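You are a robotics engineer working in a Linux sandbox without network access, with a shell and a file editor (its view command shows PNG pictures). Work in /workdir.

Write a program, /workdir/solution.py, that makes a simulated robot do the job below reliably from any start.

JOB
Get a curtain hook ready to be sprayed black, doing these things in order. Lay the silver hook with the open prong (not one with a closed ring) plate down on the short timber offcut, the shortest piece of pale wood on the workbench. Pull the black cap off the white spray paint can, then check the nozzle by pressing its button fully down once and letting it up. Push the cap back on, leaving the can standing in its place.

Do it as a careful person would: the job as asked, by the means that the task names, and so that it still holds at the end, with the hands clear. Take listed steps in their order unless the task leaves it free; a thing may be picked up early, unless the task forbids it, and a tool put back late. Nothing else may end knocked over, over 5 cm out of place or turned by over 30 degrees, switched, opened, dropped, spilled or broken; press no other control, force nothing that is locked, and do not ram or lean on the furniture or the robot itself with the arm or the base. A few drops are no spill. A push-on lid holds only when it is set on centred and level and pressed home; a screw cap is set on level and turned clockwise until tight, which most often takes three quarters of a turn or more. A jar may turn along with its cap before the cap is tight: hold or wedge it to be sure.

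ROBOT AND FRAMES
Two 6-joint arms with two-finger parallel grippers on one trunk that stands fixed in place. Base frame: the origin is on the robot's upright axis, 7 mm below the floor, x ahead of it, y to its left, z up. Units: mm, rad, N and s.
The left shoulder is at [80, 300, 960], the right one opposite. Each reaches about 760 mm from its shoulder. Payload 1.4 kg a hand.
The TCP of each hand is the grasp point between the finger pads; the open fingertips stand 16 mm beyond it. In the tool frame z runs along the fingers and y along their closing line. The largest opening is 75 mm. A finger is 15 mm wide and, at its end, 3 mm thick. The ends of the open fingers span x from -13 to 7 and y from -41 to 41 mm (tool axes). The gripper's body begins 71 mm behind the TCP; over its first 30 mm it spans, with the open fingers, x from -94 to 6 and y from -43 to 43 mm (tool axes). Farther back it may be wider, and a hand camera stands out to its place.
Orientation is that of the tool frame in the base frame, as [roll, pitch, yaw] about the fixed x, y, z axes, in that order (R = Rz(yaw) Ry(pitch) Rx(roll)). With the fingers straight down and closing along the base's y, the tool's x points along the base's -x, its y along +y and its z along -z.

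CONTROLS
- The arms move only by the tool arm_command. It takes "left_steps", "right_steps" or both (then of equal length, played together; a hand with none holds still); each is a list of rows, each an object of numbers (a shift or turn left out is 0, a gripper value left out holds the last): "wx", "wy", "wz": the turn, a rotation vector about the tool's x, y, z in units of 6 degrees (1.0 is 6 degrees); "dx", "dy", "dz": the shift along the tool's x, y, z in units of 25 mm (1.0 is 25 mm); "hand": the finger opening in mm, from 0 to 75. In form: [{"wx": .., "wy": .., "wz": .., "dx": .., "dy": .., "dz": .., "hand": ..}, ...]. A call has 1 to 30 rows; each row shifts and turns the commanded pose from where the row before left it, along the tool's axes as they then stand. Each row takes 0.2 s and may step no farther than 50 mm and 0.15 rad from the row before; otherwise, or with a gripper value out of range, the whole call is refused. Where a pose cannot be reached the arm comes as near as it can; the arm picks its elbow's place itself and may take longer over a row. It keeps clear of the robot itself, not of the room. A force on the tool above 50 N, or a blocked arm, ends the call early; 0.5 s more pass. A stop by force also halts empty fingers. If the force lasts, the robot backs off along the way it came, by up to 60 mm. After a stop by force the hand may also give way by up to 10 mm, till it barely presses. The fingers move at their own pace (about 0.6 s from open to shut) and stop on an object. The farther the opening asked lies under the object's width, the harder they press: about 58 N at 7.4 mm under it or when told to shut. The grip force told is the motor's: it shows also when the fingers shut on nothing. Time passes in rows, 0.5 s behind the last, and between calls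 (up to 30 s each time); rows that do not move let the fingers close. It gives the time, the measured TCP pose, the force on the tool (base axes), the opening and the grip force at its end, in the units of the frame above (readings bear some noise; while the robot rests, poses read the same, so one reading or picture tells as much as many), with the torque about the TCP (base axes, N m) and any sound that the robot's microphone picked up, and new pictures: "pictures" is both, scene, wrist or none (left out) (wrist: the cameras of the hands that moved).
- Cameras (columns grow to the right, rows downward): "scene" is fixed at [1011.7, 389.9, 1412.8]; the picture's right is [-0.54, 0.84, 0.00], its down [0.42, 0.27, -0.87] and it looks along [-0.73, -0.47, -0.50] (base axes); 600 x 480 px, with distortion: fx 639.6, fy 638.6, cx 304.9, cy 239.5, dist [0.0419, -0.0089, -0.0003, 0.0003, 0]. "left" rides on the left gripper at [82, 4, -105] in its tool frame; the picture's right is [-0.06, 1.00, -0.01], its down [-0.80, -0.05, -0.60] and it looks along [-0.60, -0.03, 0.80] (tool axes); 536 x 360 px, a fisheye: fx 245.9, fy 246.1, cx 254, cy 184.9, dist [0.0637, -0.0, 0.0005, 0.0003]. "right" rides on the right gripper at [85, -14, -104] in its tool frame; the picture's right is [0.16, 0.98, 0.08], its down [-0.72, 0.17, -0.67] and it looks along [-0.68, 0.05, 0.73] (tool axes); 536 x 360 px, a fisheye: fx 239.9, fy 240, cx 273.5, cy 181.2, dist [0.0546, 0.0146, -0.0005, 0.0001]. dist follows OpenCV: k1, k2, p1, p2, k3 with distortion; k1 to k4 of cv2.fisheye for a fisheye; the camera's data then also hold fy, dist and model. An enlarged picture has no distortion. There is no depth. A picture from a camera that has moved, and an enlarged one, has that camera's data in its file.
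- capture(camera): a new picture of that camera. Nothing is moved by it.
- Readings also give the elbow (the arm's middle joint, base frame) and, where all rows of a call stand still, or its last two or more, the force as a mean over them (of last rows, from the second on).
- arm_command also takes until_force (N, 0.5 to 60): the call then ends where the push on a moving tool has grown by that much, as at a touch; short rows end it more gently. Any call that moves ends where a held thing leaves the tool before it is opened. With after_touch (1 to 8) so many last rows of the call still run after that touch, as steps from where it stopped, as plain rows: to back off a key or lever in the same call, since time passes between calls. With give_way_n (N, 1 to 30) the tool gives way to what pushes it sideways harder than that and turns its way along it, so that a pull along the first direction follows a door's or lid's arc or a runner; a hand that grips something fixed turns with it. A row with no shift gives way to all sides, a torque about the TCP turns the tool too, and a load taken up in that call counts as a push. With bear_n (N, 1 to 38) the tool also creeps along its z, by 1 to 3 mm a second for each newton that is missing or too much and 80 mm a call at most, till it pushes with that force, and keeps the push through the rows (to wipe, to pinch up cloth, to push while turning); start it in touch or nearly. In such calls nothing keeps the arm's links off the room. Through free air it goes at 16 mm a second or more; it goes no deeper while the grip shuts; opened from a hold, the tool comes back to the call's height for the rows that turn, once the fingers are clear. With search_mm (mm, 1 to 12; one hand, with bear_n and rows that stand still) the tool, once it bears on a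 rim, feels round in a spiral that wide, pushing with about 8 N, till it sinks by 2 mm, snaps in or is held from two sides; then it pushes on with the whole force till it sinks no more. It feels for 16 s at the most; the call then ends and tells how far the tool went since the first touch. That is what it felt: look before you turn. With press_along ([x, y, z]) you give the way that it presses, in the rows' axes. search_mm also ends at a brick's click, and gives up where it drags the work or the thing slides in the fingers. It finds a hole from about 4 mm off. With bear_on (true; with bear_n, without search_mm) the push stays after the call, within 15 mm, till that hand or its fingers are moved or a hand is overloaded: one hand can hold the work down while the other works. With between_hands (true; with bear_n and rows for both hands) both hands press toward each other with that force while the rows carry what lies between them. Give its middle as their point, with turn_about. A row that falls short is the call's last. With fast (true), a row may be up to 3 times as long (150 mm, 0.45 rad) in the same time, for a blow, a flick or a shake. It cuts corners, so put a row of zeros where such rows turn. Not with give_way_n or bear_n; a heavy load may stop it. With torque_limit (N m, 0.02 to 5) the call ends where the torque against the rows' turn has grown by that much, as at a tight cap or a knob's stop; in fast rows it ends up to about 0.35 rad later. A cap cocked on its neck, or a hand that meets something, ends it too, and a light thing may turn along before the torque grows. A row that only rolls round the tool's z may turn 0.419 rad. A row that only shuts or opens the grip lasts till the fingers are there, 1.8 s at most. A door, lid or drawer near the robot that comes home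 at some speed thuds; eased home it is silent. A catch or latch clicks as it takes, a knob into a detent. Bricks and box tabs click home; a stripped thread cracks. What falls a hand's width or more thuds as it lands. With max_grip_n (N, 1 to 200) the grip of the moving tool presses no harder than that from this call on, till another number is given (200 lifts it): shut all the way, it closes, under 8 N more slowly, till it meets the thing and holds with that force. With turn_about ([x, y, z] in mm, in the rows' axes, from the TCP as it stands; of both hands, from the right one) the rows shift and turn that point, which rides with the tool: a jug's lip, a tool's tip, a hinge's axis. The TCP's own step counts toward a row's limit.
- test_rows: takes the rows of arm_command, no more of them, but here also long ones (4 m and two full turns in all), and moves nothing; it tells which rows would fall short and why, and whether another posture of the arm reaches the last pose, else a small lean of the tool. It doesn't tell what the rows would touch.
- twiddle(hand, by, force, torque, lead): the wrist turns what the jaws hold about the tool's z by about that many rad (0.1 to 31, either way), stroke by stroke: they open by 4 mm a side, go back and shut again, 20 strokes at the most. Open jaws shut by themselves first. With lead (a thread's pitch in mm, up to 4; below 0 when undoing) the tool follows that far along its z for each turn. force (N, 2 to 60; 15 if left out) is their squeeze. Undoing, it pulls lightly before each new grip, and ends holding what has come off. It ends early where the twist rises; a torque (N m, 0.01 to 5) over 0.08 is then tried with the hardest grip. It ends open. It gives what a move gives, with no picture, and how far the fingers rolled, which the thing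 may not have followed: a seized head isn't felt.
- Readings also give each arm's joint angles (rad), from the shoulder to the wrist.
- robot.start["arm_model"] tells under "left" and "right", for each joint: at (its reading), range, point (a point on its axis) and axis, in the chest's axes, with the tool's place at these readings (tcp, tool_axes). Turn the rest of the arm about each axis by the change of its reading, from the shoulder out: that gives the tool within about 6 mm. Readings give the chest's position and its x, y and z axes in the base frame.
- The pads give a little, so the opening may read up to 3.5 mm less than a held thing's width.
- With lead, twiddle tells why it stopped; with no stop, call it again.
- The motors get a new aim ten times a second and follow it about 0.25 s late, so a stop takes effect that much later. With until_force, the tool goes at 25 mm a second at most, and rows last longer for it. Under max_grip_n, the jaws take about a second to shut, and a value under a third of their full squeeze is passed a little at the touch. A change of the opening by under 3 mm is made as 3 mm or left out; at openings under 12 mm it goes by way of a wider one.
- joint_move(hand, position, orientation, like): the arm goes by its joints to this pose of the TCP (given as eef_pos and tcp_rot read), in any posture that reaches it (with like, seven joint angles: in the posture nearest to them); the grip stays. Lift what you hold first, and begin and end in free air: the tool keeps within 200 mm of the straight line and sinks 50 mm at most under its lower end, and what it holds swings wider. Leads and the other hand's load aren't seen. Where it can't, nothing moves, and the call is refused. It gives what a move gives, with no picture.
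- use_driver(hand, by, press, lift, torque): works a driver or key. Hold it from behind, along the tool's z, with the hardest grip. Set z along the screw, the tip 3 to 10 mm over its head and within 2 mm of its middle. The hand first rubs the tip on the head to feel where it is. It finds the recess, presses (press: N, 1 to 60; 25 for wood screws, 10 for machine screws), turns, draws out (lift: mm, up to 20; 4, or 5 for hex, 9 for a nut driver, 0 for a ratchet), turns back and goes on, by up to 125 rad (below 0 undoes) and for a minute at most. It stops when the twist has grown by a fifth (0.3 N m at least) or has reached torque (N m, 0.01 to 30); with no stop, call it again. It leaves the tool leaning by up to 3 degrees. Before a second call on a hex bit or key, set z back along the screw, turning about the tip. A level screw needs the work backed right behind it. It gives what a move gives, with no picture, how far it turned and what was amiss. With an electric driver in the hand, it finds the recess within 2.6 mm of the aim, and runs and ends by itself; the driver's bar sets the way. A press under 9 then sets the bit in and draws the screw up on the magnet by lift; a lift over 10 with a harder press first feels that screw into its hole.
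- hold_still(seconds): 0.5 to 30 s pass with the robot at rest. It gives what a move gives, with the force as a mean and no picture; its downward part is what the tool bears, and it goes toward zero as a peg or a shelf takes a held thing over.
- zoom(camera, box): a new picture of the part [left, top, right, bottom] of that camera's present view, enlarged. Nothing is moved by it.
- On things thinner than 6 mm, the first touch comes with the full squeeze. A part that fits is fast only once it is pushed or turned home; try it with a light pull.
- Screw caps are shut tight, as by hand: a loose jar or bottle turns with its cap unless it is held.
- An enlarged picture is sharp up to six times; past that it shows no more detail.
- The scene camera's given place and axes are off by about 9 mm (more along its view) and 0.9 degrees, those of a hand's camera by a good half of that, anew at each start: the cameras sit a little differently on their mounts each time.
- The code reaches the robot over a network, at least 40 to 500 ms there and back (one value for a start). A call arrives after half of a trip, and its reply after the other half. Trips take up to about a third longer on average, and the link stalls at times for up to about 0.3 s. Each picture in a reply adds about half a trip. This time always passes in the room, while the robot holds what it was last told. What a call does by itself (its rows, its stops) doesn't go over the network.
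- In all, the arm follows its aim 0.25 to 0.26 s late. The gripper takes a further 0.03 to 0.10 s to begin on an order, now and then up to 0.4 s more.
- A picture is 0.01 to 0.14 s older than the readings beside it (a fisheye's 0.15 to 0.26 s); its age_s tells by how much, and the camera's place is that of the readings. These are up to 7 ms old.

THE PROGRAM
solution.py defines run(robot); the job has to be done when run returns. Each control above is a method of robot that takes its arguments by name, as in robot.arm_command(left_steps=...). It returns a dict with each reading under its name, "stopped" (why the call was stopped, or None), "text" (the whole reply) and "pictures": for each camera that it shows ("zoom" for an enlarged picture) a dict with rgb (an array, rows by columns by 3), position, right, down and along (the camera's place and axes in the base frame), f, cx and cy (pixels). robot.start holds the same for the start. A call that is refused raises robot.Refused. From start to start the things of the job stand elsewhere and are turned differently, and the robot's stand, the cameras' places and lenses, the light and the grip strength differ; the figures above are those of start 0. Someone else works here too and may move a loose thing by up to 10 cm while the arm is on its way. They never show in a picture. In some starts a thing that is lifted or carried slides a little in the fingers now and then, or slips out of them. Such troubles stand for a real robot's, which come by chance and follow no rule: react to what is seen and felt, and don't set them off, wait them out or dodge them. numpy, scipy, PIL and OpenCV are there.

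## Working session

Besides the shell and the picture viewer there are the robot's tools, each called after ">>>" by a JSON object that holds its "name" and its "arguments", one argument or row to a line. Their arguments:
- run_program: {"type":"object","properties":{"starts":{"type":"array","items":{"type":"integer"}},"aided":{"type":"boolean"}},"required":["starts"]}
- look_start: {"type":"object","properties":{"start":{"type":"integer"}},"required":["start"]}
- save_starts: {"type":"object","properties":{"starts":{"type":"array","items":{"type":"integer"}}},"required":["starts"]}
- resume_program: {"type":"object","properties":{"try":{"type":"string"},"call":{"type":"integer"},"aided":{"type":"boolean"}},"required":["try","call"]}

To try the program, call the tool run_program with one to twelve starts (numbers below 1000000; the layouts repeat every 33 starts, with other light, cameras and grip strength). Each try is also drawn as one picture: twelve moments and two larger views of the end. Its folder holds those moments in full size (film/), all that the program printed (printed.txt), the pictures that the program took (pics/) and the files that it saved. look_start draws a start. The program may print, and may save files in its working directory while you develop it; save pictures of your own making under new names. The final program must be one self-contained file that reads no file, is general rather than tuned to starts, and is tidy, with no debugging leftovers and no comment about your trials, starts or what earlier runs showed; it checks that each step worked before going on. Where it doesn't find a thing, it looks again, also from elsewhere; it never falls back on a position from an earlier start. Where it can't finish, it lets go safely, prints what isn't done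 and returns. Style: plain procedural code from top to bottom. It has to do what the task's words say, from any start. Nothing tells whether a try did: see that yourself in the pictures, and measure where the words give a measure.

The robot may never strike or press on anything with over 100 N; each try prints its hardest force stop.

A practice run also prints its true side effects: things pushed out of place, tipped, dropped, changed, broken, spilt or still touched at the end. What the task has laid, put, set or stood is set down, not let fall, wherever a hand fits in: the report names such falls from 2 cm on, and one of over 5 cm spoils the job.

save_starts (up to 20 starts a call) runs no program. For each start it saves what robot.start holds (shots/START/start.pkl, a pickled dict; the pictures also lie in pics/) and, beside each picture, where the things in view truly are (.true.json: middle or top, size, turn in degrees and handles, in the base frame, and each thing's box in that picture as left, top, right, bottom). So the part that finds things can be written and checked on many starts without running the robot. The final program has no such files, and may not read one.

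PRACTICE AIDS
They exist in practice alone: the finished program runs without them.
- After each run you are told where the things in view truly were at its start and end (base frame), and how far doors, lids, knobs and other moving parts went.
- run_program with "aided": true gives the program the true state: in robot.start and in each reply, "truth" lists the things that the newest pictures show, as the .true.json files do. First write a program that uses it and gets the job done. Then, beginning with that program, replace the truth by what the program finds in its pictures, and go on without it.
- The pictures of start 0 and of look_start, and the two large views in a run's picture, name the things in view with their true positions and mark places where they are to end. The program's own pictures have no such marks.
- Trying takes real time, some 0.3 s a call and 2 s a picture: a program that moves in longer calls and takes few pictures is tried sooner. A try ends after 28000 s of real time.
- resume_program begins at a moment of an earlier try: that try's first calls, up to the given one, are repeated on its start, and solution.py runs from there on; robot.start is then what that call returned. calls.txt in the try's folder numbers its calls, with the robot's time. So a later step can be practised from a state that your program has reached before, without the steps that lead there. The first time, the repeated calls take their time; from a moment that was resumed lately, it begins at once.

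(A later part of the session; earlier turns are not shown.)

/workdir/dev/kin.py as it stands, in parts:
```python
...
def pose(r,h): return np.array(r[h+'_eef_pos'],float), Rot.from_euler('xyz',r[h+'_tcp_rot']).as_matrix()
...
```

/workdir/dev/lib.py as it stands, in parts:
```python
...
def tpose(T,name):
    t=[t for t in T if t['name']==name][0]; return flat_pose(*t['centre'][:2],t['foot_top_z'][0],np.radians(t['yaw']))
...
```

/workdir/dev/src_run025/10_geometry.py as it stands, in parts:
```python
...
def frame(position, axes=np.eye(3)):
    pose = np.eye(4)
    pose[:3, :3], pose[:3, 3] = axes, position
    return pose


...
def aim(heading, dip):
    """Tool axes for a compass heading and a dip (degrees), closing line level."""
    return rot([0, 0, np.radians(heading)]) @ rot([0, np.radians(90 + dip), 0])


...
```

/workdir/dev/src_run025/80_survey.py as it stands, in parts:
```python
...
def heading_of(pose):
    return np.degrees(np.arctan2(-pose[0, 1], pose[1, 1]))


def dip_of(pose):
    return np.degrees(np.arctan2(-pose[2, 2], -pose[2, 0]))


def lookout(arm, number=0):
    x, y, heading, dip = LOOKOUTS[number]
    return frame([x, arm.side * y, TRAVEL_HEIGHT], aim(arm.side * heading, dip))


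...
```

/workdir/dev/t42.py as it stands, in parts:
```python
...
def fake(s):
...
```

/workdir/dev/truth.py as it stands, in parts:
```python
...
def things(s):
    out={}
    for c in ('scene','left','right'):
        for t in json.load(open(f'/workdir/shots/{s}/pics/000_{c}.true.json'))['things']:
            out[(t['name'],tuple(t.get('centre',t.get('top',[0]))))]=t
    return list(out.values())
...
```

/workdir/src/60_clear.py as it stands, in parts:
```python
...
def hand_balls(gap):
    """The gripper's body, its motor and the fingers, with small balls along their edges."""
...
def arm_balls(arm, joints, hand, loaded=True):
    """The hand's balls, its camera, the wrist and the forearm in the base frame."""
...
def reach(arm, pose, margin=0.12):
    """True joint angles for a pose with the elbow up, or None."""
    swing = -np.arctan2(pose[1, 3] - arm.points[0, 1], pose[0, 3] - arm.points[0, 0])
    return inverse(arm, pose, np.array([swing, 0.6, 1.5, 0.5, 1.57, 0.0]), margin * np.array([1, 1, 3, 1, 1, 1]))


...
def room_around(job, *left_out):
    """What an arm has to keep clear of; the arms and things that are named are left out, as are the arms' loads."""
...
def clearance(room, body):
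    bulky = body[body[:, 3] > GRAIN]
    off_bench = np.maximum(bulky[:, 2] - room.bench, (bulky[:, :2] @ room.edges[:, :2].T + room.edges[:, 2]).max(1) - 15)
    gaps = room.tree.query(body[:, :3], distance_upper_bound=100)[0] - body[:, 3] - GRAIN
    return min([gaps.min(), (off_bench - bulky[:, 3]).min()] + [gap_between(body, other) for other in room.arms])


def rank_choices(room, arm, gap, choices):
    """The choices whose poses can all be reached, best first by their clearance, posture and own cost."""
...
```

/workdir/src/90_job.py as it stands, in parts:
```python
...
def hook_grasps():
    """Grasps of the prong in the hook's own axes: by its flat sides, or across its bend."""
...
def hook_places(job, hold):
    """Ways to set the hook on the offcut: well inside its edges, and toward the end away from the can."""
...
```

>>> {"name": "run_program", "arguments": {
  "starts": [33,35,36,39,41,48,52,37],
  "aided": true
}}

```text
start 33: the program ran to its end; ended at 460 s after 216 calls; force stops 0; side effects: none; picture: runs/026_start33/film.png
truly, at the start (base frame, mm): open hook middle [466.0, 198.0, 830.0], turned -19.0 degrees; timber offcut middle [560.0, -21.0, 826.0], turned -163.0 degrees; spray paint can middle [550.0, -151.0, 896.0], turned 59.0 degrees; glue bottle middle [575.0, 297.0, 894.0], turned 168.0 degrees; spray can cap middle [550.0, -151.0, 990.0], turned 59.0 degrees; pilot bit middle [710.0, -304.0, 864.0], turned -58.0 degrees; bit block middle [710.0, -304.0, 824.0], turned -58.0 degrees; long driver bit middle [731.0, -338.0, 854.0], turned -58.0 degrees; ring hook middle [733.0, 194.0, 817.0], turned -22.0 degrees; hook ring middle [742.0, 214.0, 812.0], turned to -7.0 degrees (shut -7.0, open 187.0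); ring hook middle [724.0, 90.0, 817.0], turned -80.0 degrees; hook ring middle [746.0, 93.0, 812.0], turned to -7.0 degrees (shut -7.0, open 187.0); two-by-four middle [726.0, 562.0, 826.0], turned -87.0 degrees; wood screw middle [703.0, -10.0, 810.0], turned -17.0 degrees; drill battery middle [785.0, -90.0, 836.0], turned -82.0 degrees
truly, at the end (base frame, mm): open hook middle [561.0, -23.0, 868.0], turned -1.0 degrees; timber offcut middle [560.0, -21.0, 826.0], turned -163.0 degrees; spray paint can middle [550.0, -151.0, 896.0], turned 59.0 degrees; spray can cap middle [550.0, -151.0, 990.0], turned 78.0 degrees; glue bottle middle [575.0, 297.0, 894.0], turned 168.0 degrees
truly, parts that move: hook ring turns from -7 (shut) to 187 (open) degrees: -7 at the start, -7 to -7 on the way, -7 at the end; hook ring turns from -7 (shut) to 187 (open) degrees: -7 at the start, -7 to -7 on the way, -7 at the end; hook ring turns from -7 (shut) to 187 (open) degrees: -7 at the start, -7 to -7 on the way, -7 at the end; blue drill speed switch slides from 0 (shut) to 13 (open) mm: 0 at the start, 0 to 0 on the way, 0 at the end; blue drill direction switch slides from -5 (shut) to 5 (open) mm: 5 at the start, 5 to 5 on the way, 5 at the end; hook ring turns from -7 (shut) to 187 (open) degrees: -7 at the start, -7 to -7 on the way, -7 at the end; hook ring turns from -7 (shut) to 187 (open) degrees: -7 at the start, -7 to -7 on the way, -7 at the end; blue drill trigger slides from 0 (shut) to 9 (open) mm: -0 at the start, -0 to -0 on the way, -0 at the end
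popped at 4.5 pop most 19
pressed 3.8 at 28 of 32
snapped at 30 of 33
The hook lies on the offcut; the can is tested and capped again.
cpu 45 calls 217

start 35: the program ran to its end; ended at 448 s after 219 calls; force stops 0; side effects: none; picture: runs/026_start35/film.png
truly, at the start (base frame, mm): open hook middle [524.0, 284.0, 825.0], turned 127.0 degrees; timber offcut middle [592.0, 20.0, 820.0], turned -116.0 degrees; spray paint can middle [534.0, -165.0, 891.0], turned 169.0 degrees; glue bottle middle [579.0, -418.0, 889.0], turned 100.0 degrees; spray can cap middle [534.0, -165.0, 984.0], turned 169.0 degrees; long driver bit middle [717.0, -255.0, 849.0], turned -100.0 degrees; pilot bit middle [724.0, -216.0, 859.0], turned -100.0 degrees; bit block middle [724.0, -216.0, 818.0], turned -100.0 degrees; two-by-four middle [696.0, 622.0, 820.0], turned -84.0 degrees; drill battery middle [784.0, -356.0, 831.0], turned -55.0 degrees
truly, at the end (base frame, mm): open hook middle [607.0, 50.0, 863.0], turned 65.0 degrees; timber offcut middle [592.0, 20.0, 820.0], turned -116.0 degrees; spray paint can middle [535.0, -165.0, 891.0], turned 170.0 degrees; spray can cap middle [535.0, -165.0, 984.0], turned 148.0 degrees; glue bottle middle [579.0, -418.0, 889.0], turned 100.0 degrees; pilot bit middle [724.0, -216.0, 859.0], turned -100.0 degrees; long driver bit middle [717.0, -255.0, 849.0], turned -100.0 degrees
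truly, parts that move: hook ring turns from -7 (shut) to 187 (open) degrees: -7 at the start, -7 to -7 on the way, -7 at the end; blue drill speed switch slides from 0 (shut) to 13 (open) mm: 0 at the start, 0 to 0 on the way, 0 at the end; hook ring turns from -7 (shut) to 187 (open) degrees: -7 at the start, -7 to -7 on the way, -7 at the end; hook ring turns from -7 (shut) to 187 (open) degrees: -7 at the start, -7 to -7 on the way, -7 at the end; hook ring turns from -7 (shut) to 187 (open) degrees: -7 at the start, -7 to -7 on the way, -7 at the end; hook ring turns from -7 (shut) to 187 (open) degrees: -7 at the start, -7 to -7 on the way, -7 at the end; blue drill clutch collar turns from 0 (shut) to 300 (open) degrees: 120 at the start, 120 to 120 on the way, 120 at the end; blue drill direction switch slides from -5 (shut) to 5 (open) mm: 5 at the start, 5 to 5 on the way, 5 at the end
popped at 7.5 pop most 18
pressed 3.6 at 28 of 38
snapped at 18 of 34
The hook lies on the offcut; the can is tested and capped again.
cpu 45 calls 220

start 36: the program ran to its end; ended at 429 s after 214 calls; force stops 0; side effects: none; picture: runs/026_start36/film.png
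truly, at the start (base frame, mm): open hook middle [469.0, 161.0, 815.0], turned -124.0 degrees; timber offcut middle [470.0, 40.0, 811.0], turned -171.0 degrees; spray paint can middle [493.0, -97.0, 881.0], turned 172.0 degrees; glue bottle middle [553.0, 278.0, 879.0], turned 27.0 degrees; spray can cap middle [493.0, -97.0, 975.0], turned 172.0 degrees; ring hook middle [691.0, 236.0, 802.0], turned -31.0 degrees; pilot bit middle [715.0, -168.0, 849.0], turned -29.0 degrees; bit block middle [715.0, -168.0, 809.0], turned -29.0 degrees; ring hook middle [719.0, 159.0, 802.0], turned -133.0 degrees; long driver bit middle [750.0, -187.0, 839.0], turned -29.0 degrees; hook ring middle [735.0, 144.0, 798.0], turned to -7.0 degrees (shut -7.0, open 187.0); wood screw middle [705.0, 39.0, 795.0], turned -154.0 degrees; two-by-four middle [675.0, 612.0, 811.0], turned -83.0 degrees; drill battery middle [830.0, -312.0, 822.0], turned -62.0 degrees
truly, at the end (base frame, mm): open hook middle [467.0, 38.0, 853.0], turned -171.0 degrees; timber offcut middle [470.0, 40.0, 811.0], turned -171.0 degrees; spray paint can middle [492.0, -98.0, 881.0], turned 171.0 degrees; spray can cap middle [492.0, -98.0, 975.0], turned -177.0 degrees; glue bottle middle [553.0, 278.0, 879.0], turned 27.0 degrees; pilot bit middle [715.0, -168.0, 849.0], turned -29.0 degrees; wood screw middle [655.0, 58.0, 795.0], turned -15.0 degrees
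truly, parts that move: hook ring turns from -7 (shut) to 187 (open) degrees: -7 at the start, -7 to -7 on the way, -7 at the end; blue drill speed switch slides from 0 (shut) to 13 (open) mm: 0 at the start, 0 to 0 on the way, 0 at the end; blue drill direction switch slides from -5 (shut) to 5 (open) mm: 5 at the start, 5 to 5 on the way, 5 at the end; hook ring turns from -7 (shut) to 187 (open) degrees: -7 at the start, -7 to -7 on the way, -7 at the end; hook ring turns from -7 (shut) to 187 (open) degrees: -7 at the start, -7 to -7 on the way, -7 at the end; hook ring turns from -7 (shut) to 187 (open) degrees: -7 at the start, -7 to -7 on the way, -7 at the end; hook ring turns from -7 (shut) to 187 (open) degrees: -7 at the start, -7 to -7 on the way, -7 at the end; blue drill clutch collar turns from 0 (shut) to 300 (open) degrees: 120 at the start, 120 to 120 on the way, 120 at the end
popped at 13.5 pop most 20
pressed 3.6 at 32 of 41
snapped at 18 of 36
The hook lies on the offcut; the can is tested and capped again.
cpu 47 calls 215

start 39: the program ran to its end; ended at 491 s after 196 calls; force stops 0; side effects: none; picture: runs/026_start39/film.png
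truly, at the start (base frame, mm): open hook middle [420.0, 283.0, 817.0], turned -167.0 degrees; timber offcut middle [476.0, 142.0, 813.0], turned 180.0 degrees; spray paint can middle [470.0, -58.0, 884.0], turned -3.0 degrees; glue bottle middle [448.0, 413.0, 882.0], turned -167.0 degrees; spray can cap middle [470.0, -58.0, 977.0], turned -3.0 degrees; ring hook middle [672.0, 301.0, 804.0], turned -76.0 degrees; wood screw middle [618.0, 138.0, 797.0], turned 19.0 degrees; long driver bit middle [675.0, -221.0, 842.0], turned -117.0 degrees; hook ring middle [694.0, 307.0, 800.0], turned to -7.0 degrees (shut -7.0, open 187.0); ring hook middle [684.0, 202.0, 804.0], turned -112.0 degrees; pilot bit middle [693.0, -185.0, 852.0], turned -117.0 degrees; bit block middle [693.0, -185.0, 811.0], turned -117.0 degrees; hook ring middle [705.0, 194.0, 800.0], turned to -7.0 degrees (shut -7.0, open 187.0); drill battery middle [751.0, -301.0, 824.0], turned -63.0 degrees; wood screw middle [715.0, 123.0, 797.0], turned 155.0 degrees; ring hook middle [776.0, 325.0, 804.0], turned -76.0 degrees
truly, at the end (base frame, mm): open hook middle [477.0, 141.0, 855.0], turned -180.0 degrees; timber offcut middle [476.0, 142.0, 813.0], turned 180.0 degrees; spray paint can middle [471.0, -59.0, 884.0], turned -3.0 degrees; spray can cap middle [471.0, -59.0, 977.0], turned 47.0 degrees; glue bottle middle [448.0, 413.0, 882.0], turned -167.0 degrees; wood screw middle [618.0, 138.0, 797.0], turned 19.0 degrees; long driver bit middle [675.0, -221.0, 842.0], turned -117.0 degrees; pilot bit middle [693.0, -185.0, 852.0], turned -117.0 degrees; blue drill speed switch middle [749.0, 23.0, 1070.0], slid to 0.0 (shut 0.0, open 13.0); blue cordless drill middle [741.0, 22.0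, 961.0], turned -79.0 degrees; ring hook middle [684.0, 202.0, 804.0], turned -112.0 degrees; bit block middle [693.0, -185.0, 811.0], turned -117.0 degrees
truly, parts that move: hook ring turns from -7 (shut) to 187 (open) degrees: -7 at the start, -7 to -7 on the way, -7 at the end; hook ring turns from -7 (shut) to 187 (open) degrees: -7 at the start, -7 to -7 on the way, -7 at the end; blue drill speed switch slides from 0 (shut) to 13 (open) mm: 0 at the start, 0 to 0 on the way, 0 at the end; blue drill direction switch slides from -5 (shut) to 5 (open) mm: 5 at the start, 5 to 5 on the way, 5 at the end; hook ring turns from -7 (shut) to 187 (open) degrees: -7 at the start, -7 to -7 on the way, -7 at the end; blue drill trigger slides from 0 (shut) to 9 (open) mm: -0 at the start, -0 to -0 on the way, -0 at the end; hook ring turns from -7 (shut) to 187 (open) degrees: -7 at the start, -7 to -7 on the way, -7 at the end; hook ring turns from -7 (shut) to 187 (open) degrees: -7 at the start, -7 to -7 on the way, -7 at the end
popped at 4.5 pop most 19
pressed 3.9 at 28 of 37
snapped at 6 of 36
The hook lies on the offcut; the can is tested and capped again.
cpu 46 calls 197

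start 41: the program ran to its end; ended at 501 s after 198 calls; force stops 0; side effects: none; picture: runs/026_start41/film.png
truly, at the start (base frame, mm): open hook middle [410.0, 211.0, 818.0], turned -54.0 degrees; timber offcut middle [509.0, 158.0, 813.0], turned -105.0 degrees; spray paint can middle [484.0, -78.0, 884.0], turned 15.0 degrees; glue bottle middle [467.0, -287.0, 882.0], turned -73.0 degrees; ring hook middle [623.0, 220.0, 805.0], turned -84.0 degrees; hook ring middle [645.0, 223.0, 800.0], turned to -7.0 degrees (shut -7.0, open 187.0); spray can cap middle [484.0, -78.0, 977.0], turned 15.0 degrees; ring hook middle [644.0, 138.0, 805.0], turned -140.0 degrees; hook ring middle [658.0, 121.0, 800.0], turned to -7.0 degrees (shut -7.0, open 187.0); ring hook middle [729.0, 235.0, 805.0], turned -127.0 degrees; wood screw middle [599.0, 32.0, 798.0], turned 23.0 degrees; two-by-four middle [615.0, 590.0, 813.0], turned -85.0 degrees; pilot bit middle [688.0, -206.0, 852.0], turned -54.0 degrees; bit block middle [688.0, -206.0, 811.0], turned -54.0 degrees; ring hook middle [762.0, 138.0, 805.0], turned -31.0 degrees; long driver bit middle [711.0, -238.0, 842.0], turned -54.0 degrees
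truly, at the end (base frame, mm): open hook middle [510.0, 158.0, 856.0], turned -85.0 degrees; timber offcut middle [509.0, 158.0, 813.0], turned -105.0 degrees; spray paint can middle [484.0, -78.0, 884.0], turned 15.0 degrees; spray can cap middle [484.0, -78.0, 977.0], turned 44.0 degrees; glue bottle middle [467.0, -287.0, 882.0], turned -73.0 degrees; ring hook middle [623.0, 220.0, 805.0], turned -84.0 degrees; blue drill speed switch middle [711.0, -57.0, 1070.0], slid to 0.0 (shut 0.0, open 13.0); blue cordless drill middle [703.0, -59.0, 961.0], turned -80.0 degrees; hook ring middle [645.0, 223.0, 800.0], turned to -7.0 degrees (shut -7.0, open 187.0); blue drill direction switch middle [718.0, -61.0, 992.0], slid to 5.0 (shut -5.0, open 5.0); ring hook middle [644.0, 138.0, 805.0], turned -140.0 degrees; wood screw middle [599.0, 32.0, 798.0], turned 23.0 degrees; pilot bit middle [688.0, -206.0, 852.0], turned -54.0 degrees; hook ring middle [658.0, 121.0, 800.0], turned to -7.0 degrees (shut -7.0, open 187.0); bit block middle [688.0, -206.0, 811.0], turned -54.0 degrees; blue drill trigger middle [739.0, -52.0, 969.0], slid to -0.0 (shut 0.0, open 9.0)
truly, parts that move: hook ring turns from -7 (shut) to 187 (open) degrees: -7 at the start, -7 to -7 on the way, -7 at the end; hook ring turns from -7 (shut) to 187 (open) degrees: -7 at the start, -7 to -7 on the way, -7 at the end; hook ring turns from -7 (shut) to 187 (open) degrees: -7 at the start, -7 to -7 on the way, -7 at the end; hook ring turns from -7 (shut) to 187 (open) degrees: -7 at the start, -7 to -7 on the way, -7 at the end; blue drill speed switch slides from 0 (shut) to 13 (open) mm: 0 at the start, 0 to 0 on the way, 0 at the end; blue drill direction switch slides from -5 (shut)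 to 5 (open) mm: 5 at the start, 5 to 5 on the way, 5 at the end; blue drill trigger slides from 0 (shut) to 9 (open) mm: -0 at the start, -0 to -0 on the way, -0 at the end; blue drill lamp switch slides from 0 (shut) to 13 (open) mm: 0 at the start, 0 to 0 on the way, 0 at the end
popped at 7.5 pop most 19
pressed 3.9 at 24 of 37
snapped at 15 of 36
The hook lies on the offcut; the can is tested and capped again.
cpu 46 calls 199

start 48: the program ran to its end; ended at 690 s after 366 calls; force stops 0; side effects: none; picture: runs/026_start48/film.png
truly, at the start (base frame, mm): open hook middle [370.0, 221.0, 828.0], turned 156.0 degrees; timber offcut middle [454.0, 59.0, 824.0], turned 164.0 degrees; spray paint can middle [484.0, -88.0, 895.0], turned -69.0 degrees; ring hook middle [630.0, 258.0, 815.0], turned -126.0 degrees; spray can cap middle [484.0, -88.0, 988.0], turned -69.0 degrees; hook ring middle [648.0, 244.0, 811.0], turned to -7.0 degrees (shut -7.0, open 187.0); wood screw middle [595.0, 97.0, 808.0], turned -22.0 degrees; ring hook middle [659.0, 160.0, 815.0], turned -111.0 degrees; pilot bit middle [702.0, -194.0, 863.0], turned -56.0 degrees; bit block middle [702.0, -194.0, 822.0], turned -56.0 degrees; hook ring middle [680.0, 152.0, 811.0], turned to -7.0 degrees (shut -7.0, open 187.0); long driver bit middle [724.0, -228.0, 853.0], turned -56.0 degrees; drill battery middle [731.0, -367.0, 835.0], turned -100.0 degrees; wood screw middle [645.0, 59.0, 808.0], turned 99.0 degrees; ring hook middle [755.0, 280.0, 815.0], turned -94.0 degrees; two-by-four middle [622.0, 630.0, 824.0], turned -84.0 degrees
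truly, at the end (base frame, mm): open hook middle [417.0, 69.0, 866.0], turned 164.0 degrees; timber offcut middle [454.0, 59.0, 824.0], turned 164.0 degrees; spray paint can middle [484.0, -88.0, 895.0], turned -69.0 degrees; spray can cap middle [484.0, -88.0, 988.0], turned -42.0 degrees; wood screw middle [595.0, 97.0, 808.0], turned -22.0 degrees; ring hook middle [630.0, 258.0, 815.0], turned -126.0 degrees; hook ring middle [648.0, 244.0, 811.0], turned to -7.0 degrees (shut -7.0, open 187.0); ring hook middle [659.0, 160.0, 815.0], turned -111.0 degrees; blue cordless drill middle [718.0, -17.0, 972.0], turned -79.0 degrees; blue drill speed switch middle [725.0, -16.0, 1081.0], slid to 0.0 (shut 0.0, open 13.0); pilot bit middle [702.0, -194.0, 863.0], turned -56.0 degrees; wood screw middle [645.0, 59.0, 808.0], turned 99.0 degrees; hook ring middle [680.0, 152.0, 811.0], turned to -7.0 degrees (shut -7.0, open 187.0); blue drill direction switch middle [733.0, -19.0, 1003.0], slid to 5.0 (shut -5.0, open 5.0); bit block middle [702.0, -194.0, 822.0], turned -56.0 degrees
truly, parts that move: hook ring turns from -7 (shut) to 187 (open) degrees: -7 at the start, -7 to -7 on the way, -7 at the end; hook ring turns from -7 (shut) to 187 (open) degrees: -7 at the start, -7 to -7 on the way, -7 at the end; hook ring turns from -7 (shut) to 187 (open) degrees: -7 at the start, -7 to -7 on the way, -7 at the end; blue drill speed switch slides from 0 (shut) to 13 (open) mm: 0 at the start, 0 to 0 on the way, 0 at the end; hook ring turns from -7 (shut) to 187 (open) degrees: -7 at the start, -7 to -7 on the way, -7 at the end; blue drill direction switch slides from -5 (shut) to 5 (open) mm: 5 at the start, 5 to 5 on the way, 5 at the end; blue drill clutch collar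 turns from 0 (shut) to 300 (open) degrees: 120 at the start, 120 to 120 on the way, 120 at the end; blue drill trigger slides from 0 (shut) to 9 (open) mm: -0 at the start, -0 to -0 on the way, -0 at the end
Trouble: the hook is not to be seen.
Trouble: the hook is not where it should be.
Trouble: the hook is not to be seen.
popped at 9.0 pop most 19
pressed 3.9 at 24 of 38
snapped at 30 of 38
The hook lies on the offcut; the can is tested and capped again.
cpu 87 calls 367

start 52: the program ran to its end; ended at 500 s after 236 calls; force stops 0; side effects: none; picture: runs/026_start52/film.png
truly, at the start (base frame, mm): open hook middle [638.0, 117.0, 823.0], turned -80.0 degrees; timber offcut middle [500.0, 90.0, 819.0], turned 93.0 degrees; spray paint can middle [513.0, -97.0, 890.0], turned -169.0 degrees; glue bottle middle [464.0, 332.0, 888.0], turned 99.0 degrees; long driver bit middle [630.0, -334.0, 848.0], turned -144.0 degrees; spray can cap middle [513.0, -97.0, 983.0], turned -169.0 degrees; pilot bit middle [662.0, -310.0, 858.0], turned -144.0 degrees; bit block middle [662.0, -310.0, 817.0], turned -144.0 degrees; drill battery middle [734.0, -121.0, 830.0], turned -89.0 degrees; wood screw middle [645.0, -10.0, 803.0], turned 55.0 degrees; blue cordless drill middle [745.0, -121.0, 967.0], turned -89.0 degrees; drill battery middle [780.0, -427.0, 830.0], turned -96.0 degrees; blue drill direction switch middle [759.0, -125.0, 998.0], slid to 5.0 (shut -5.0, open 5.0); blue drill lamp switch middle [776.0, -114.0, 881.0], slid to 0.0 (shut 0.0, open 13.0); wood screw middle [713.0, -32.0, 803.0], turned 144.0 degrees; blue drill trigger middle [781.0, -120.0, 975.0], slid to -0.0 (shut 0.0, open 9.0)
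truly, at the end (base frame, mm): open hook middle [638.0, 117.0, 823.0], turned -80.0 degrees; timber offcut middle [500.0, 90.0, 819.0], turned 93.0 degrees; spray paint can middle [513.0, -97.0, 890.0], turned -169.0 degrees; glue bottle middle [464.0, 332.0, 888.0], turned 99.0 degrees; spray can cap middle [513.0, -97.0, 983.0], turned -169.0 degrees; long driver bit middle [630.0, -334.0, 848.0], turned -144.0 degrees; pilot bit middle [662.0, -310.0, 858.0], turned -144.0 degrees; bit block middle [662.0, -310.0, 817.0], turned -144.0 degrees
truly, parts that move: blue drill direction switch slides from -5 (shut) to 5 (open) mm: 5 at the start, 5 to 5 on the way, 5 at the end; blue drill lamp switch slides from 0 (shut) to 13 (open) mm: 0 at the start, 0 to 0 on the way, 0 at the end; blue drill trigger slides from 0 (shut) to 9 (open) mm: -0 at the start, -0 to -0 on the way, -0 at the end; blue drill speed switch slides from 0 (shut) to 13 (open) mm: 0 at the start, 0 to 0 on the way, 0 at the end; hook ring turns from -7 (shut) to 187 (open) degrees: -7 at the start, -7 to -7 on the way, -7 at the end; hook ring turns from -7 (shut) to 187 (open) degrees: -7 at the start, -7 to -7 on the way, -7 at the end; hook ring turns from -7 (shut) to 187 (open) degrees: -7 at the start, -7 to -7 on the way, -7 at the end; blue drill clutch collar turns from 0 (shut) to 300 (open) degrees: 120 at the start, 120 to 120 on the way, 120 at the end
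Trouble: the hook cannot be reached.
Trouble: the hook cannot be reached.
Trouble: the hook cannot be reached.
Trouble: the hook cannot be reached.
Trouble: the hook cannot be reached.
Trouble: the hook cannot be reached.
Trouble: the hook cannot be reached.
Trouble: the hook cannot be reached.
Not done: laying the hook, testing the nozzle, pushing the cap on
cpu 99 calls 237

start 37: the program ran to its end; ended at 480 s after 208 calls; force stops 0; side effects: none; picture: runs/026_start37/film.png
truly, at the start (base frame, mm): open hook middle [435.0, 253.0, 830.0], turned -168.0 degrees; timber offcut middle [470.0, 54.0, 826.0], turned -157.0 degrees; spray paint can middle [525.0, -185.0, 896.0], turned -39.0 degrees; spray can cap middle [525.0, -185.0, 990.0], turned -39.0 degrees; ring hook middle [638.0, 205.0, 817.0], turned -94.0 degrees; long driver bit middle [676.0, -277.0, 854.0], turned -134.0 degrees; hook ring middle [661.0, 203.0, 813.0], turned to -7.0 degrees (shut -7.0, open 187.0); drill battery middle [687.0, -393.0, 837.0], turned -77.0 degrees; pilot bit middle [704.0, -248.0, 864.0], turned -134.0 degrees; bit block middle [704.0, -248.0, 824.0], turned -134.0 degrees; ring hook middle [649.0, 105.0, 817.0], turned -102.0 degrees; hook ring middle [671.0, 100.0, 813.0], turned to -7.0 degrees (shut -7.0, open 187.0); ring hook middle [742.0, 224.0, 817.0], turned -91.0 degrees; two-by-four middle [635.0, 576.0, 826.0], turned -87.0 degrees; wood screw middle [611.0, 10.0, 810.0], turned 8.0 degrees; drill battery middle [693.0, -77.0, 837.0], turned -82.0 degrees
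truly, at the end (base frame, mm): open hook middle [465.0, 55.0, 868.0], turned -156.0 degrees; timber offcut middle [470.0, 54.0, 826.0], turned -157.0 degrees; spray paint can middle [524.0, -185.0, 896.0], turned -39.0 degrees; spray can cap middle [524.0, -185.0, 990.0], turned 11.0 degrees; blue cordless drill middle [704.0, -75.0, 974.0], turned -82.0 degrees; blue drill speed switch middle [711.0, -74.0, 1083.0], slid to 0.0 (shut 0.0, open 13.0); ring hook middle [638.0, 205.0, 817.0], turned -94.0 degrees; blue drill direction switch middle [719.0, -78.0, 1004.0], slid to 5.0 (shut -5.0, open 5.0); hook ring middle [661.0, 203.0, 813.0], turned to -7.0 degrees (shut -7.0, open 187.0); long driver bit middle [676.0, -277.0, 854.0], turned -134.0 degrees; ring hook middle [649.0, 105.0, 817.0], turned -102.0 degrees; blue drill trigger middle [740.0, -70.0, 982.0], slid to -0.0 (shut 0.0, open 9.0); pilot bit middle [704.0, -248.0, 864.0], turned -134.0 degrees; hook ring middle [671.0, 100.0, 813.0], turned to -7.0 degrees (shut -7.0, open 187.0)
truly, parts that move: hook ring turns from -7 (shut) to 187 (open) degrees: -7 at the start, -7 to -7 on the way, -7 at the end; hook ring turns from -7 (shut) to 187 (open) degrees: -7 at the start, -7 to -7 on the way, -7 at the end; hook ring turns from -7 (shut) to 187 (open) degrees: -7 at the start, -7 to -7 on the way, -7 at the end; blue drill direction switch slides from -5 (shut) to 5 (open) mm: 5 at the start, 5 to 5 on the way, 5 at the end; blue drill lamp switch slides from 0 (shut) to 13 (open) mm: 0 at the start, 0 to 0 on the way, 0 at the end; blue drill speed switch slides from 0 (shut) to 13 (open) mm: 0 at the start, 0 to 0 on the way, 0 at the end; blue drill trigger slides from 0 (shut) to 9 (open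) mm: -0 at the start, -0 to -0 on the way, -0 at the end; blue drill clutch collar turns from 0 (shut) to 300 (open) degrees: 120 at the start, 120 to 120 on the way, 120 at the end
wider hook
popped at 9.0 pop most 18
pressed 3.4 at 24 of 37
snapped at 12 of 37
The hook lies on the offcut; the can is tested and capped again.
cpu 47 calls 209
```

```bash
cd /workdir; grep -v "^#" runs/026_start48/trace.txt | grep -v travel | awk '/Trouble: the hook is not to/{n++} n<1' | cut -c1-150 | uniq -c | head -60; cat > dev/t44.py <<'EOF'
from t42 import *
job=fake(19);T=things(19);job.hook.pose=tpose(T,'open hook');print(job.hook.pose[:3,3]);arm=job.left
job.right.joints=reach(job.right,lookout(job.right))
room=room_around(job,arm,job.hook);room2=room_around(job,arm,job.hook,job.offcut)
for g in hook_grasps():
    goal=job.hook.pose@g.local;q=reach(arm,goal)
    s=''
    if q is not None:
        s='clear %.0f'%clearance(room,arm_balls(arm,q,hand_balls(g.opening)))
        try: s+=' place %.0f'%rank_choices(room2,arm,g.opening,hook_places(job,np.linalg.inv(g.local)))[0].cost
        except Trouble: s+=' no place'
    print('%.0f %.0f'%(heading_of(goal),dip_of(goal)),q,s)
EOF
cd dev; python3 t44.py; grep "prong" ../runs/026_start52/trace.txt | head -4
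```

```text
      1    3310 1479 912
      1    fit 0 survey bench 804.9
      1    rect [151.  51.]
      1    best_fit offcut_outline [92, 13]
      1    round [55. 19. 18.]
      1    best_fit capped_can_outline [80, 20, 20]
      1    best_fit cap_outline [88]
      1    rect [28. 20. 20. 19. 16. 14. 12. 10.]
      1    rect [25. 22. 22. 22.]
      1    best_fit plate_outline [100]
      1    fit 1 prong0 [366.9 218.4 804.6] up [ 0. -0.] yaw 155.0 share 0.87
      1    fit 2 prong45 [366.9 218.4 804.6] up [ 0. -0.] yaw -24.9 share 0.68
      1    best_fit plate_outline [91]
      1    fit 3 prong49 [626.6 254.1 801.7] up [0.5 0.4] yaw 53.0 share 0.66
      1    fit 4 prong95 [626.6 254.  801.8] up [0.6 0.3] yaw -126.9 share 0.73
      1    best_fit plate_outline [91]
      1    fit 5 prong62 [656.5 156.3 801. ] up [0.3 0.3] yaw 68.4 share 0.67
      1    fit 6 prong67 [656.5 156.3 801. ] up [0.3 0.3] yaw -111.6 share 0.67
      1    best_fit plate_outline [97]
      1    fit 7 prong36 [751.  276.4 800.7] up [0.2 0.4] yaw 85.9 share 0.84
      1    fit 8 prong38 [751.  276.4 800.7] up [0.2 0.4] yaw -94.1 share 0.94
      1    best_fit plate_outline [83]
      1    fit 9 prong71 [768.6 177.2 803. ] up [0.5 0.1] yaw 108.8 share 0.61
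      1    fit 10 prong50 [768.6 177.2 803. ] up [0.5 0.1] yaw -71.2 share 0.60
      1    best_fit plate_outline [7]
      1    best_fit plate_outline [3]
      1    best_fit plate_outline [8]
      1    best_fit plate_outline [0]
      1    best_fit plate_outline [91]
      1    fit 11 prong48 [627.6 254.8 801.9] up [0.4 0.2] yaw 53.3 share 0.65
      1    fit 12 prong109 [627.7 254.8 801.8] up [0.4 0.3] yaw -126.7 share 0.71
      1    best_fit plate_outline [93]
      1    fit 13 prong73 [657.7 156.7 801.1] up [ 0.1 -0. ] yaw 68.8 share 0.70
      1    fit 14 prong75 [657.7 156.7 801.1] up [ 0.1 -0. ] yaw -111.2 share 0.70
      1    best_fit plate_outline [94]
      1    fit 15 prong70 [752.8 277.4 800.6] up [0.2 0. ] yaw 86.3 share 0.69
      1    fit 16 prong66 [752.8 277.4 800.6] up [0.2 0.1] yaw -93.7 share 0.69
      1    best_fit plate_outline [83]
      1    fit 17 prong85 [772.  177.8 802.4] up [ 0.6 -0.3] yaw 109.4 share 0.66
      1    fit 18 prong53 [772.  177.8 802.4] up [ 0.6 -0.3] yaw -70.7 share 0.62
      1    best_fit plate_outline [8]
      1    best_fit plate_outline [26]
      2    best_fit plate_outline [0]
      1    best_fit plate_outline [88]
      1    fit 19 prong59 [627.3 254.  802.8] up [0.5 0.3] yaw 53.2 share 0.65
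      1    fit 20 prong83 [627.3 254.  802.7] up [0.4 0.3] yaw -126.8 share 0.67
      1    best_fit plate_outline [94]
      1    fit 21 prong58 [656.4 156.4 803.1] up [0.2 0.4] yaw 68.4 share 0.68
      1    fit 22 prong100 [656.3 156.3 803.1] up [0.2 0.3] yaw -111.5 share 0.73
      1    best_fit plate_outline [94]
      1    fit 23 prong66 [751.5 276.3 801.8] up [0.2 0.5] yaw 85.8 share 0.68
      1    fit 24 prong70 [751.5 276.3 801.8] up [0.2 0.5] yaw -94.2 share 0.66
      1    best_fit plate_outline [87]
      1    fit 25 prong65 [771.7 176.4 803. ] up [ 0.4 -0. ] yaw 109.0 share 0.61
      1    fit 26 prong49 [771.7 176.4 802.9] up [ 0.4 -0. ] yaw -71.0 share 0.60
      1    best_fit plate_outline [3]
      1    best_fit plate_outline [26]
      1    best_fit plate_outline [0]
[638. 117. 800.]
-80 80 None 
10 80 None 
100 80 None 
-170 80 None 
-80 70 None 
10 70 None 
100 70 None 
-170 70 None 
-80 60 None 
10 60 None 
100 60 None 
-170 60 None 
-80 50 None 
10 50 [0.39 1.12 0.83 0.58 1.92 0.45] clear -3 place 3
100 50 None 
-170 50 None 
-80 42 None 
10 42 [0.41 1.01 1.12 0.27 2.   0.42] clear -19 place 3
100 42 None 
-170 42 None 
   fit 1 prong86 [636.  126.1 798.6] up [ 0.5 -0.1] yaw 101.4 share 0.68
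   fit 2 prong165 [636.1 126.1 798.4] up [ 0.4 -0.1] yaw -78.7 share 0.80
   fit 4 prong167 [639.1 126.9 798.3] up [ 0.1 -0. ] yaw -78.7 share 0.80
   fit 5 prong82 [639.  126.9 798.4] up [ 0.1 -0.1] yaw 101.3 share 0.66
```

```bash
cd /workdir && grep -B9 "hook is not where" runs/026_start48/trace.txt | cut -c1-170; grep "prong1[2-9]" runs/026_start48/trace.txt; grep -B4 -A3 "wider" runs/026_start37/trace.txt | cut -c1-170;  cd dev; python3 -c "
from t42 import *
j=fake(0);print(j.left.limits.T)
for x in (240,260,280,420):
  print(x,[reach(j.left,frame([x,y,1080],aim(h,70))) is not None for y,h in ((40,0),(40,30),(200,0),(300,-30),(450,-30),(450,0))])
"
```

```text
   travel clear 99 legs 1
#87 139.0 r travel [ 350.3 -399.4 1078. ] miss [-0.3 -0.6  2. ] [-0.3 -0.3  0. ] F [-2.   0.8 -2.2] gap 75.0 0.1
   STEP pick_hook
   plan pick [352.2 225.  838.6] heading -24 dip 70 clear 53 cost 0
#88 144.4 l grip [ 321.9  217.2 1081.6] miss [0. 0. 0.] [0. 0. 0.] F [ 1.6 -0.9  1.6] gap 36.1 0.1
   travel clear 33 legs 1
   TRUE 89 open hook [398.0, 156.0, 828.0] 156.0 0
#90 153.3 l travel [342.5 229.5 897.1] miss [ 0.3 -0.3 -0.3] [-0.  -0.4 -0.3] F [ 0.  -1.4  1.9] gap 36.1 0.1
   fit 38 hook [360.2 210.6 804.6] up [-0. -0.] yaw 155.4 share 0.03
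Trouble: the hook is not where it should be.
   fit 28 prong142 [367.4 218.1 804.6] up [-0.   0.1] yaw 155.7 share 0.95
   fit 73 prong162 [397.7 152.4 802.8] up [0.4 0.1] yaw 155.6 share 0.87
   travel clear 39 legs 2
   TRUE 46 open hook [463.0, 158.0, 892.0] -162.0 1
   TRUE 47 open hook [467.0, 55.0, 892.0] -157.0 1
#48 122.4 l travel [457.4  44.3 920.9] miss [1.6 0.1 0.7] [ 0.2 -0.5  0.3] F [-4.4  4.  -2.2] gap 4.4 58.3
wider hook
   fit 9 hook [470.6  49.5 867.5] up [3.4 1.8] yaw -157.2 share 0.67
   fit 10 offcut [475.2  51.6 805.4] up [0.7 0.3] yaw 23.2 share 0.96
   TRUE 51 open hook [466.0, 55.0, 874.0] -156.0 4
[[-2.58 -1.54  0.03 -1.54  0.03 -2.06]
 [ 3.02  2.06  3.05  1.54  3.11  2.06]]
240 [False, False, False, False, False, False]
260 [False, False, False, False, False, False]
280 [False, False, False, False, False, False]
420 [False, False, False, False, False, False]
```

```bash
cd /workdir/dev; python3 -c "
from t42 import *
j=fake(0)
for x in (220,250,280,340,420):
  print(x,[max([d for d in range(50,85) if reach(j.left,frame([x,y,1080],aim(h,d)),.03) is not None],default=0) for y,h in ((60,0),(60,25),(60,-20),(200,0),(300,-30),(450,-30),(450,0))])
"; grep -h "prong1[2-9]" ../runs/02[456]*/trace.txt | awk '{printf "%s ", substr($3,6)}'; echo; grep -h "prong\(9\|1[01]\)[0-9] " ../runs/02[456]*/trace.txt | awk '{printf "%s ", substr($3,6)}'
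```

```text
220 [64, 0, 73, 69, 65, 0, 68]
250 [67, 0, 73, 73, 70, 0, 72]
280 [68, 0, 73, 75, 73, 0, 73]
340 [68, 0, 71, 75, 74, 62, 73]
420 [63, 0, 66, 71, 71, 60, 69]
17 176 165 178 178 168 159 160 165 160 141 168 172 157 162 151 168 142 162 165 167 155 168 163 170 164 167 
91 92 92 101 91 95 109 100 90 103 109 95 
```

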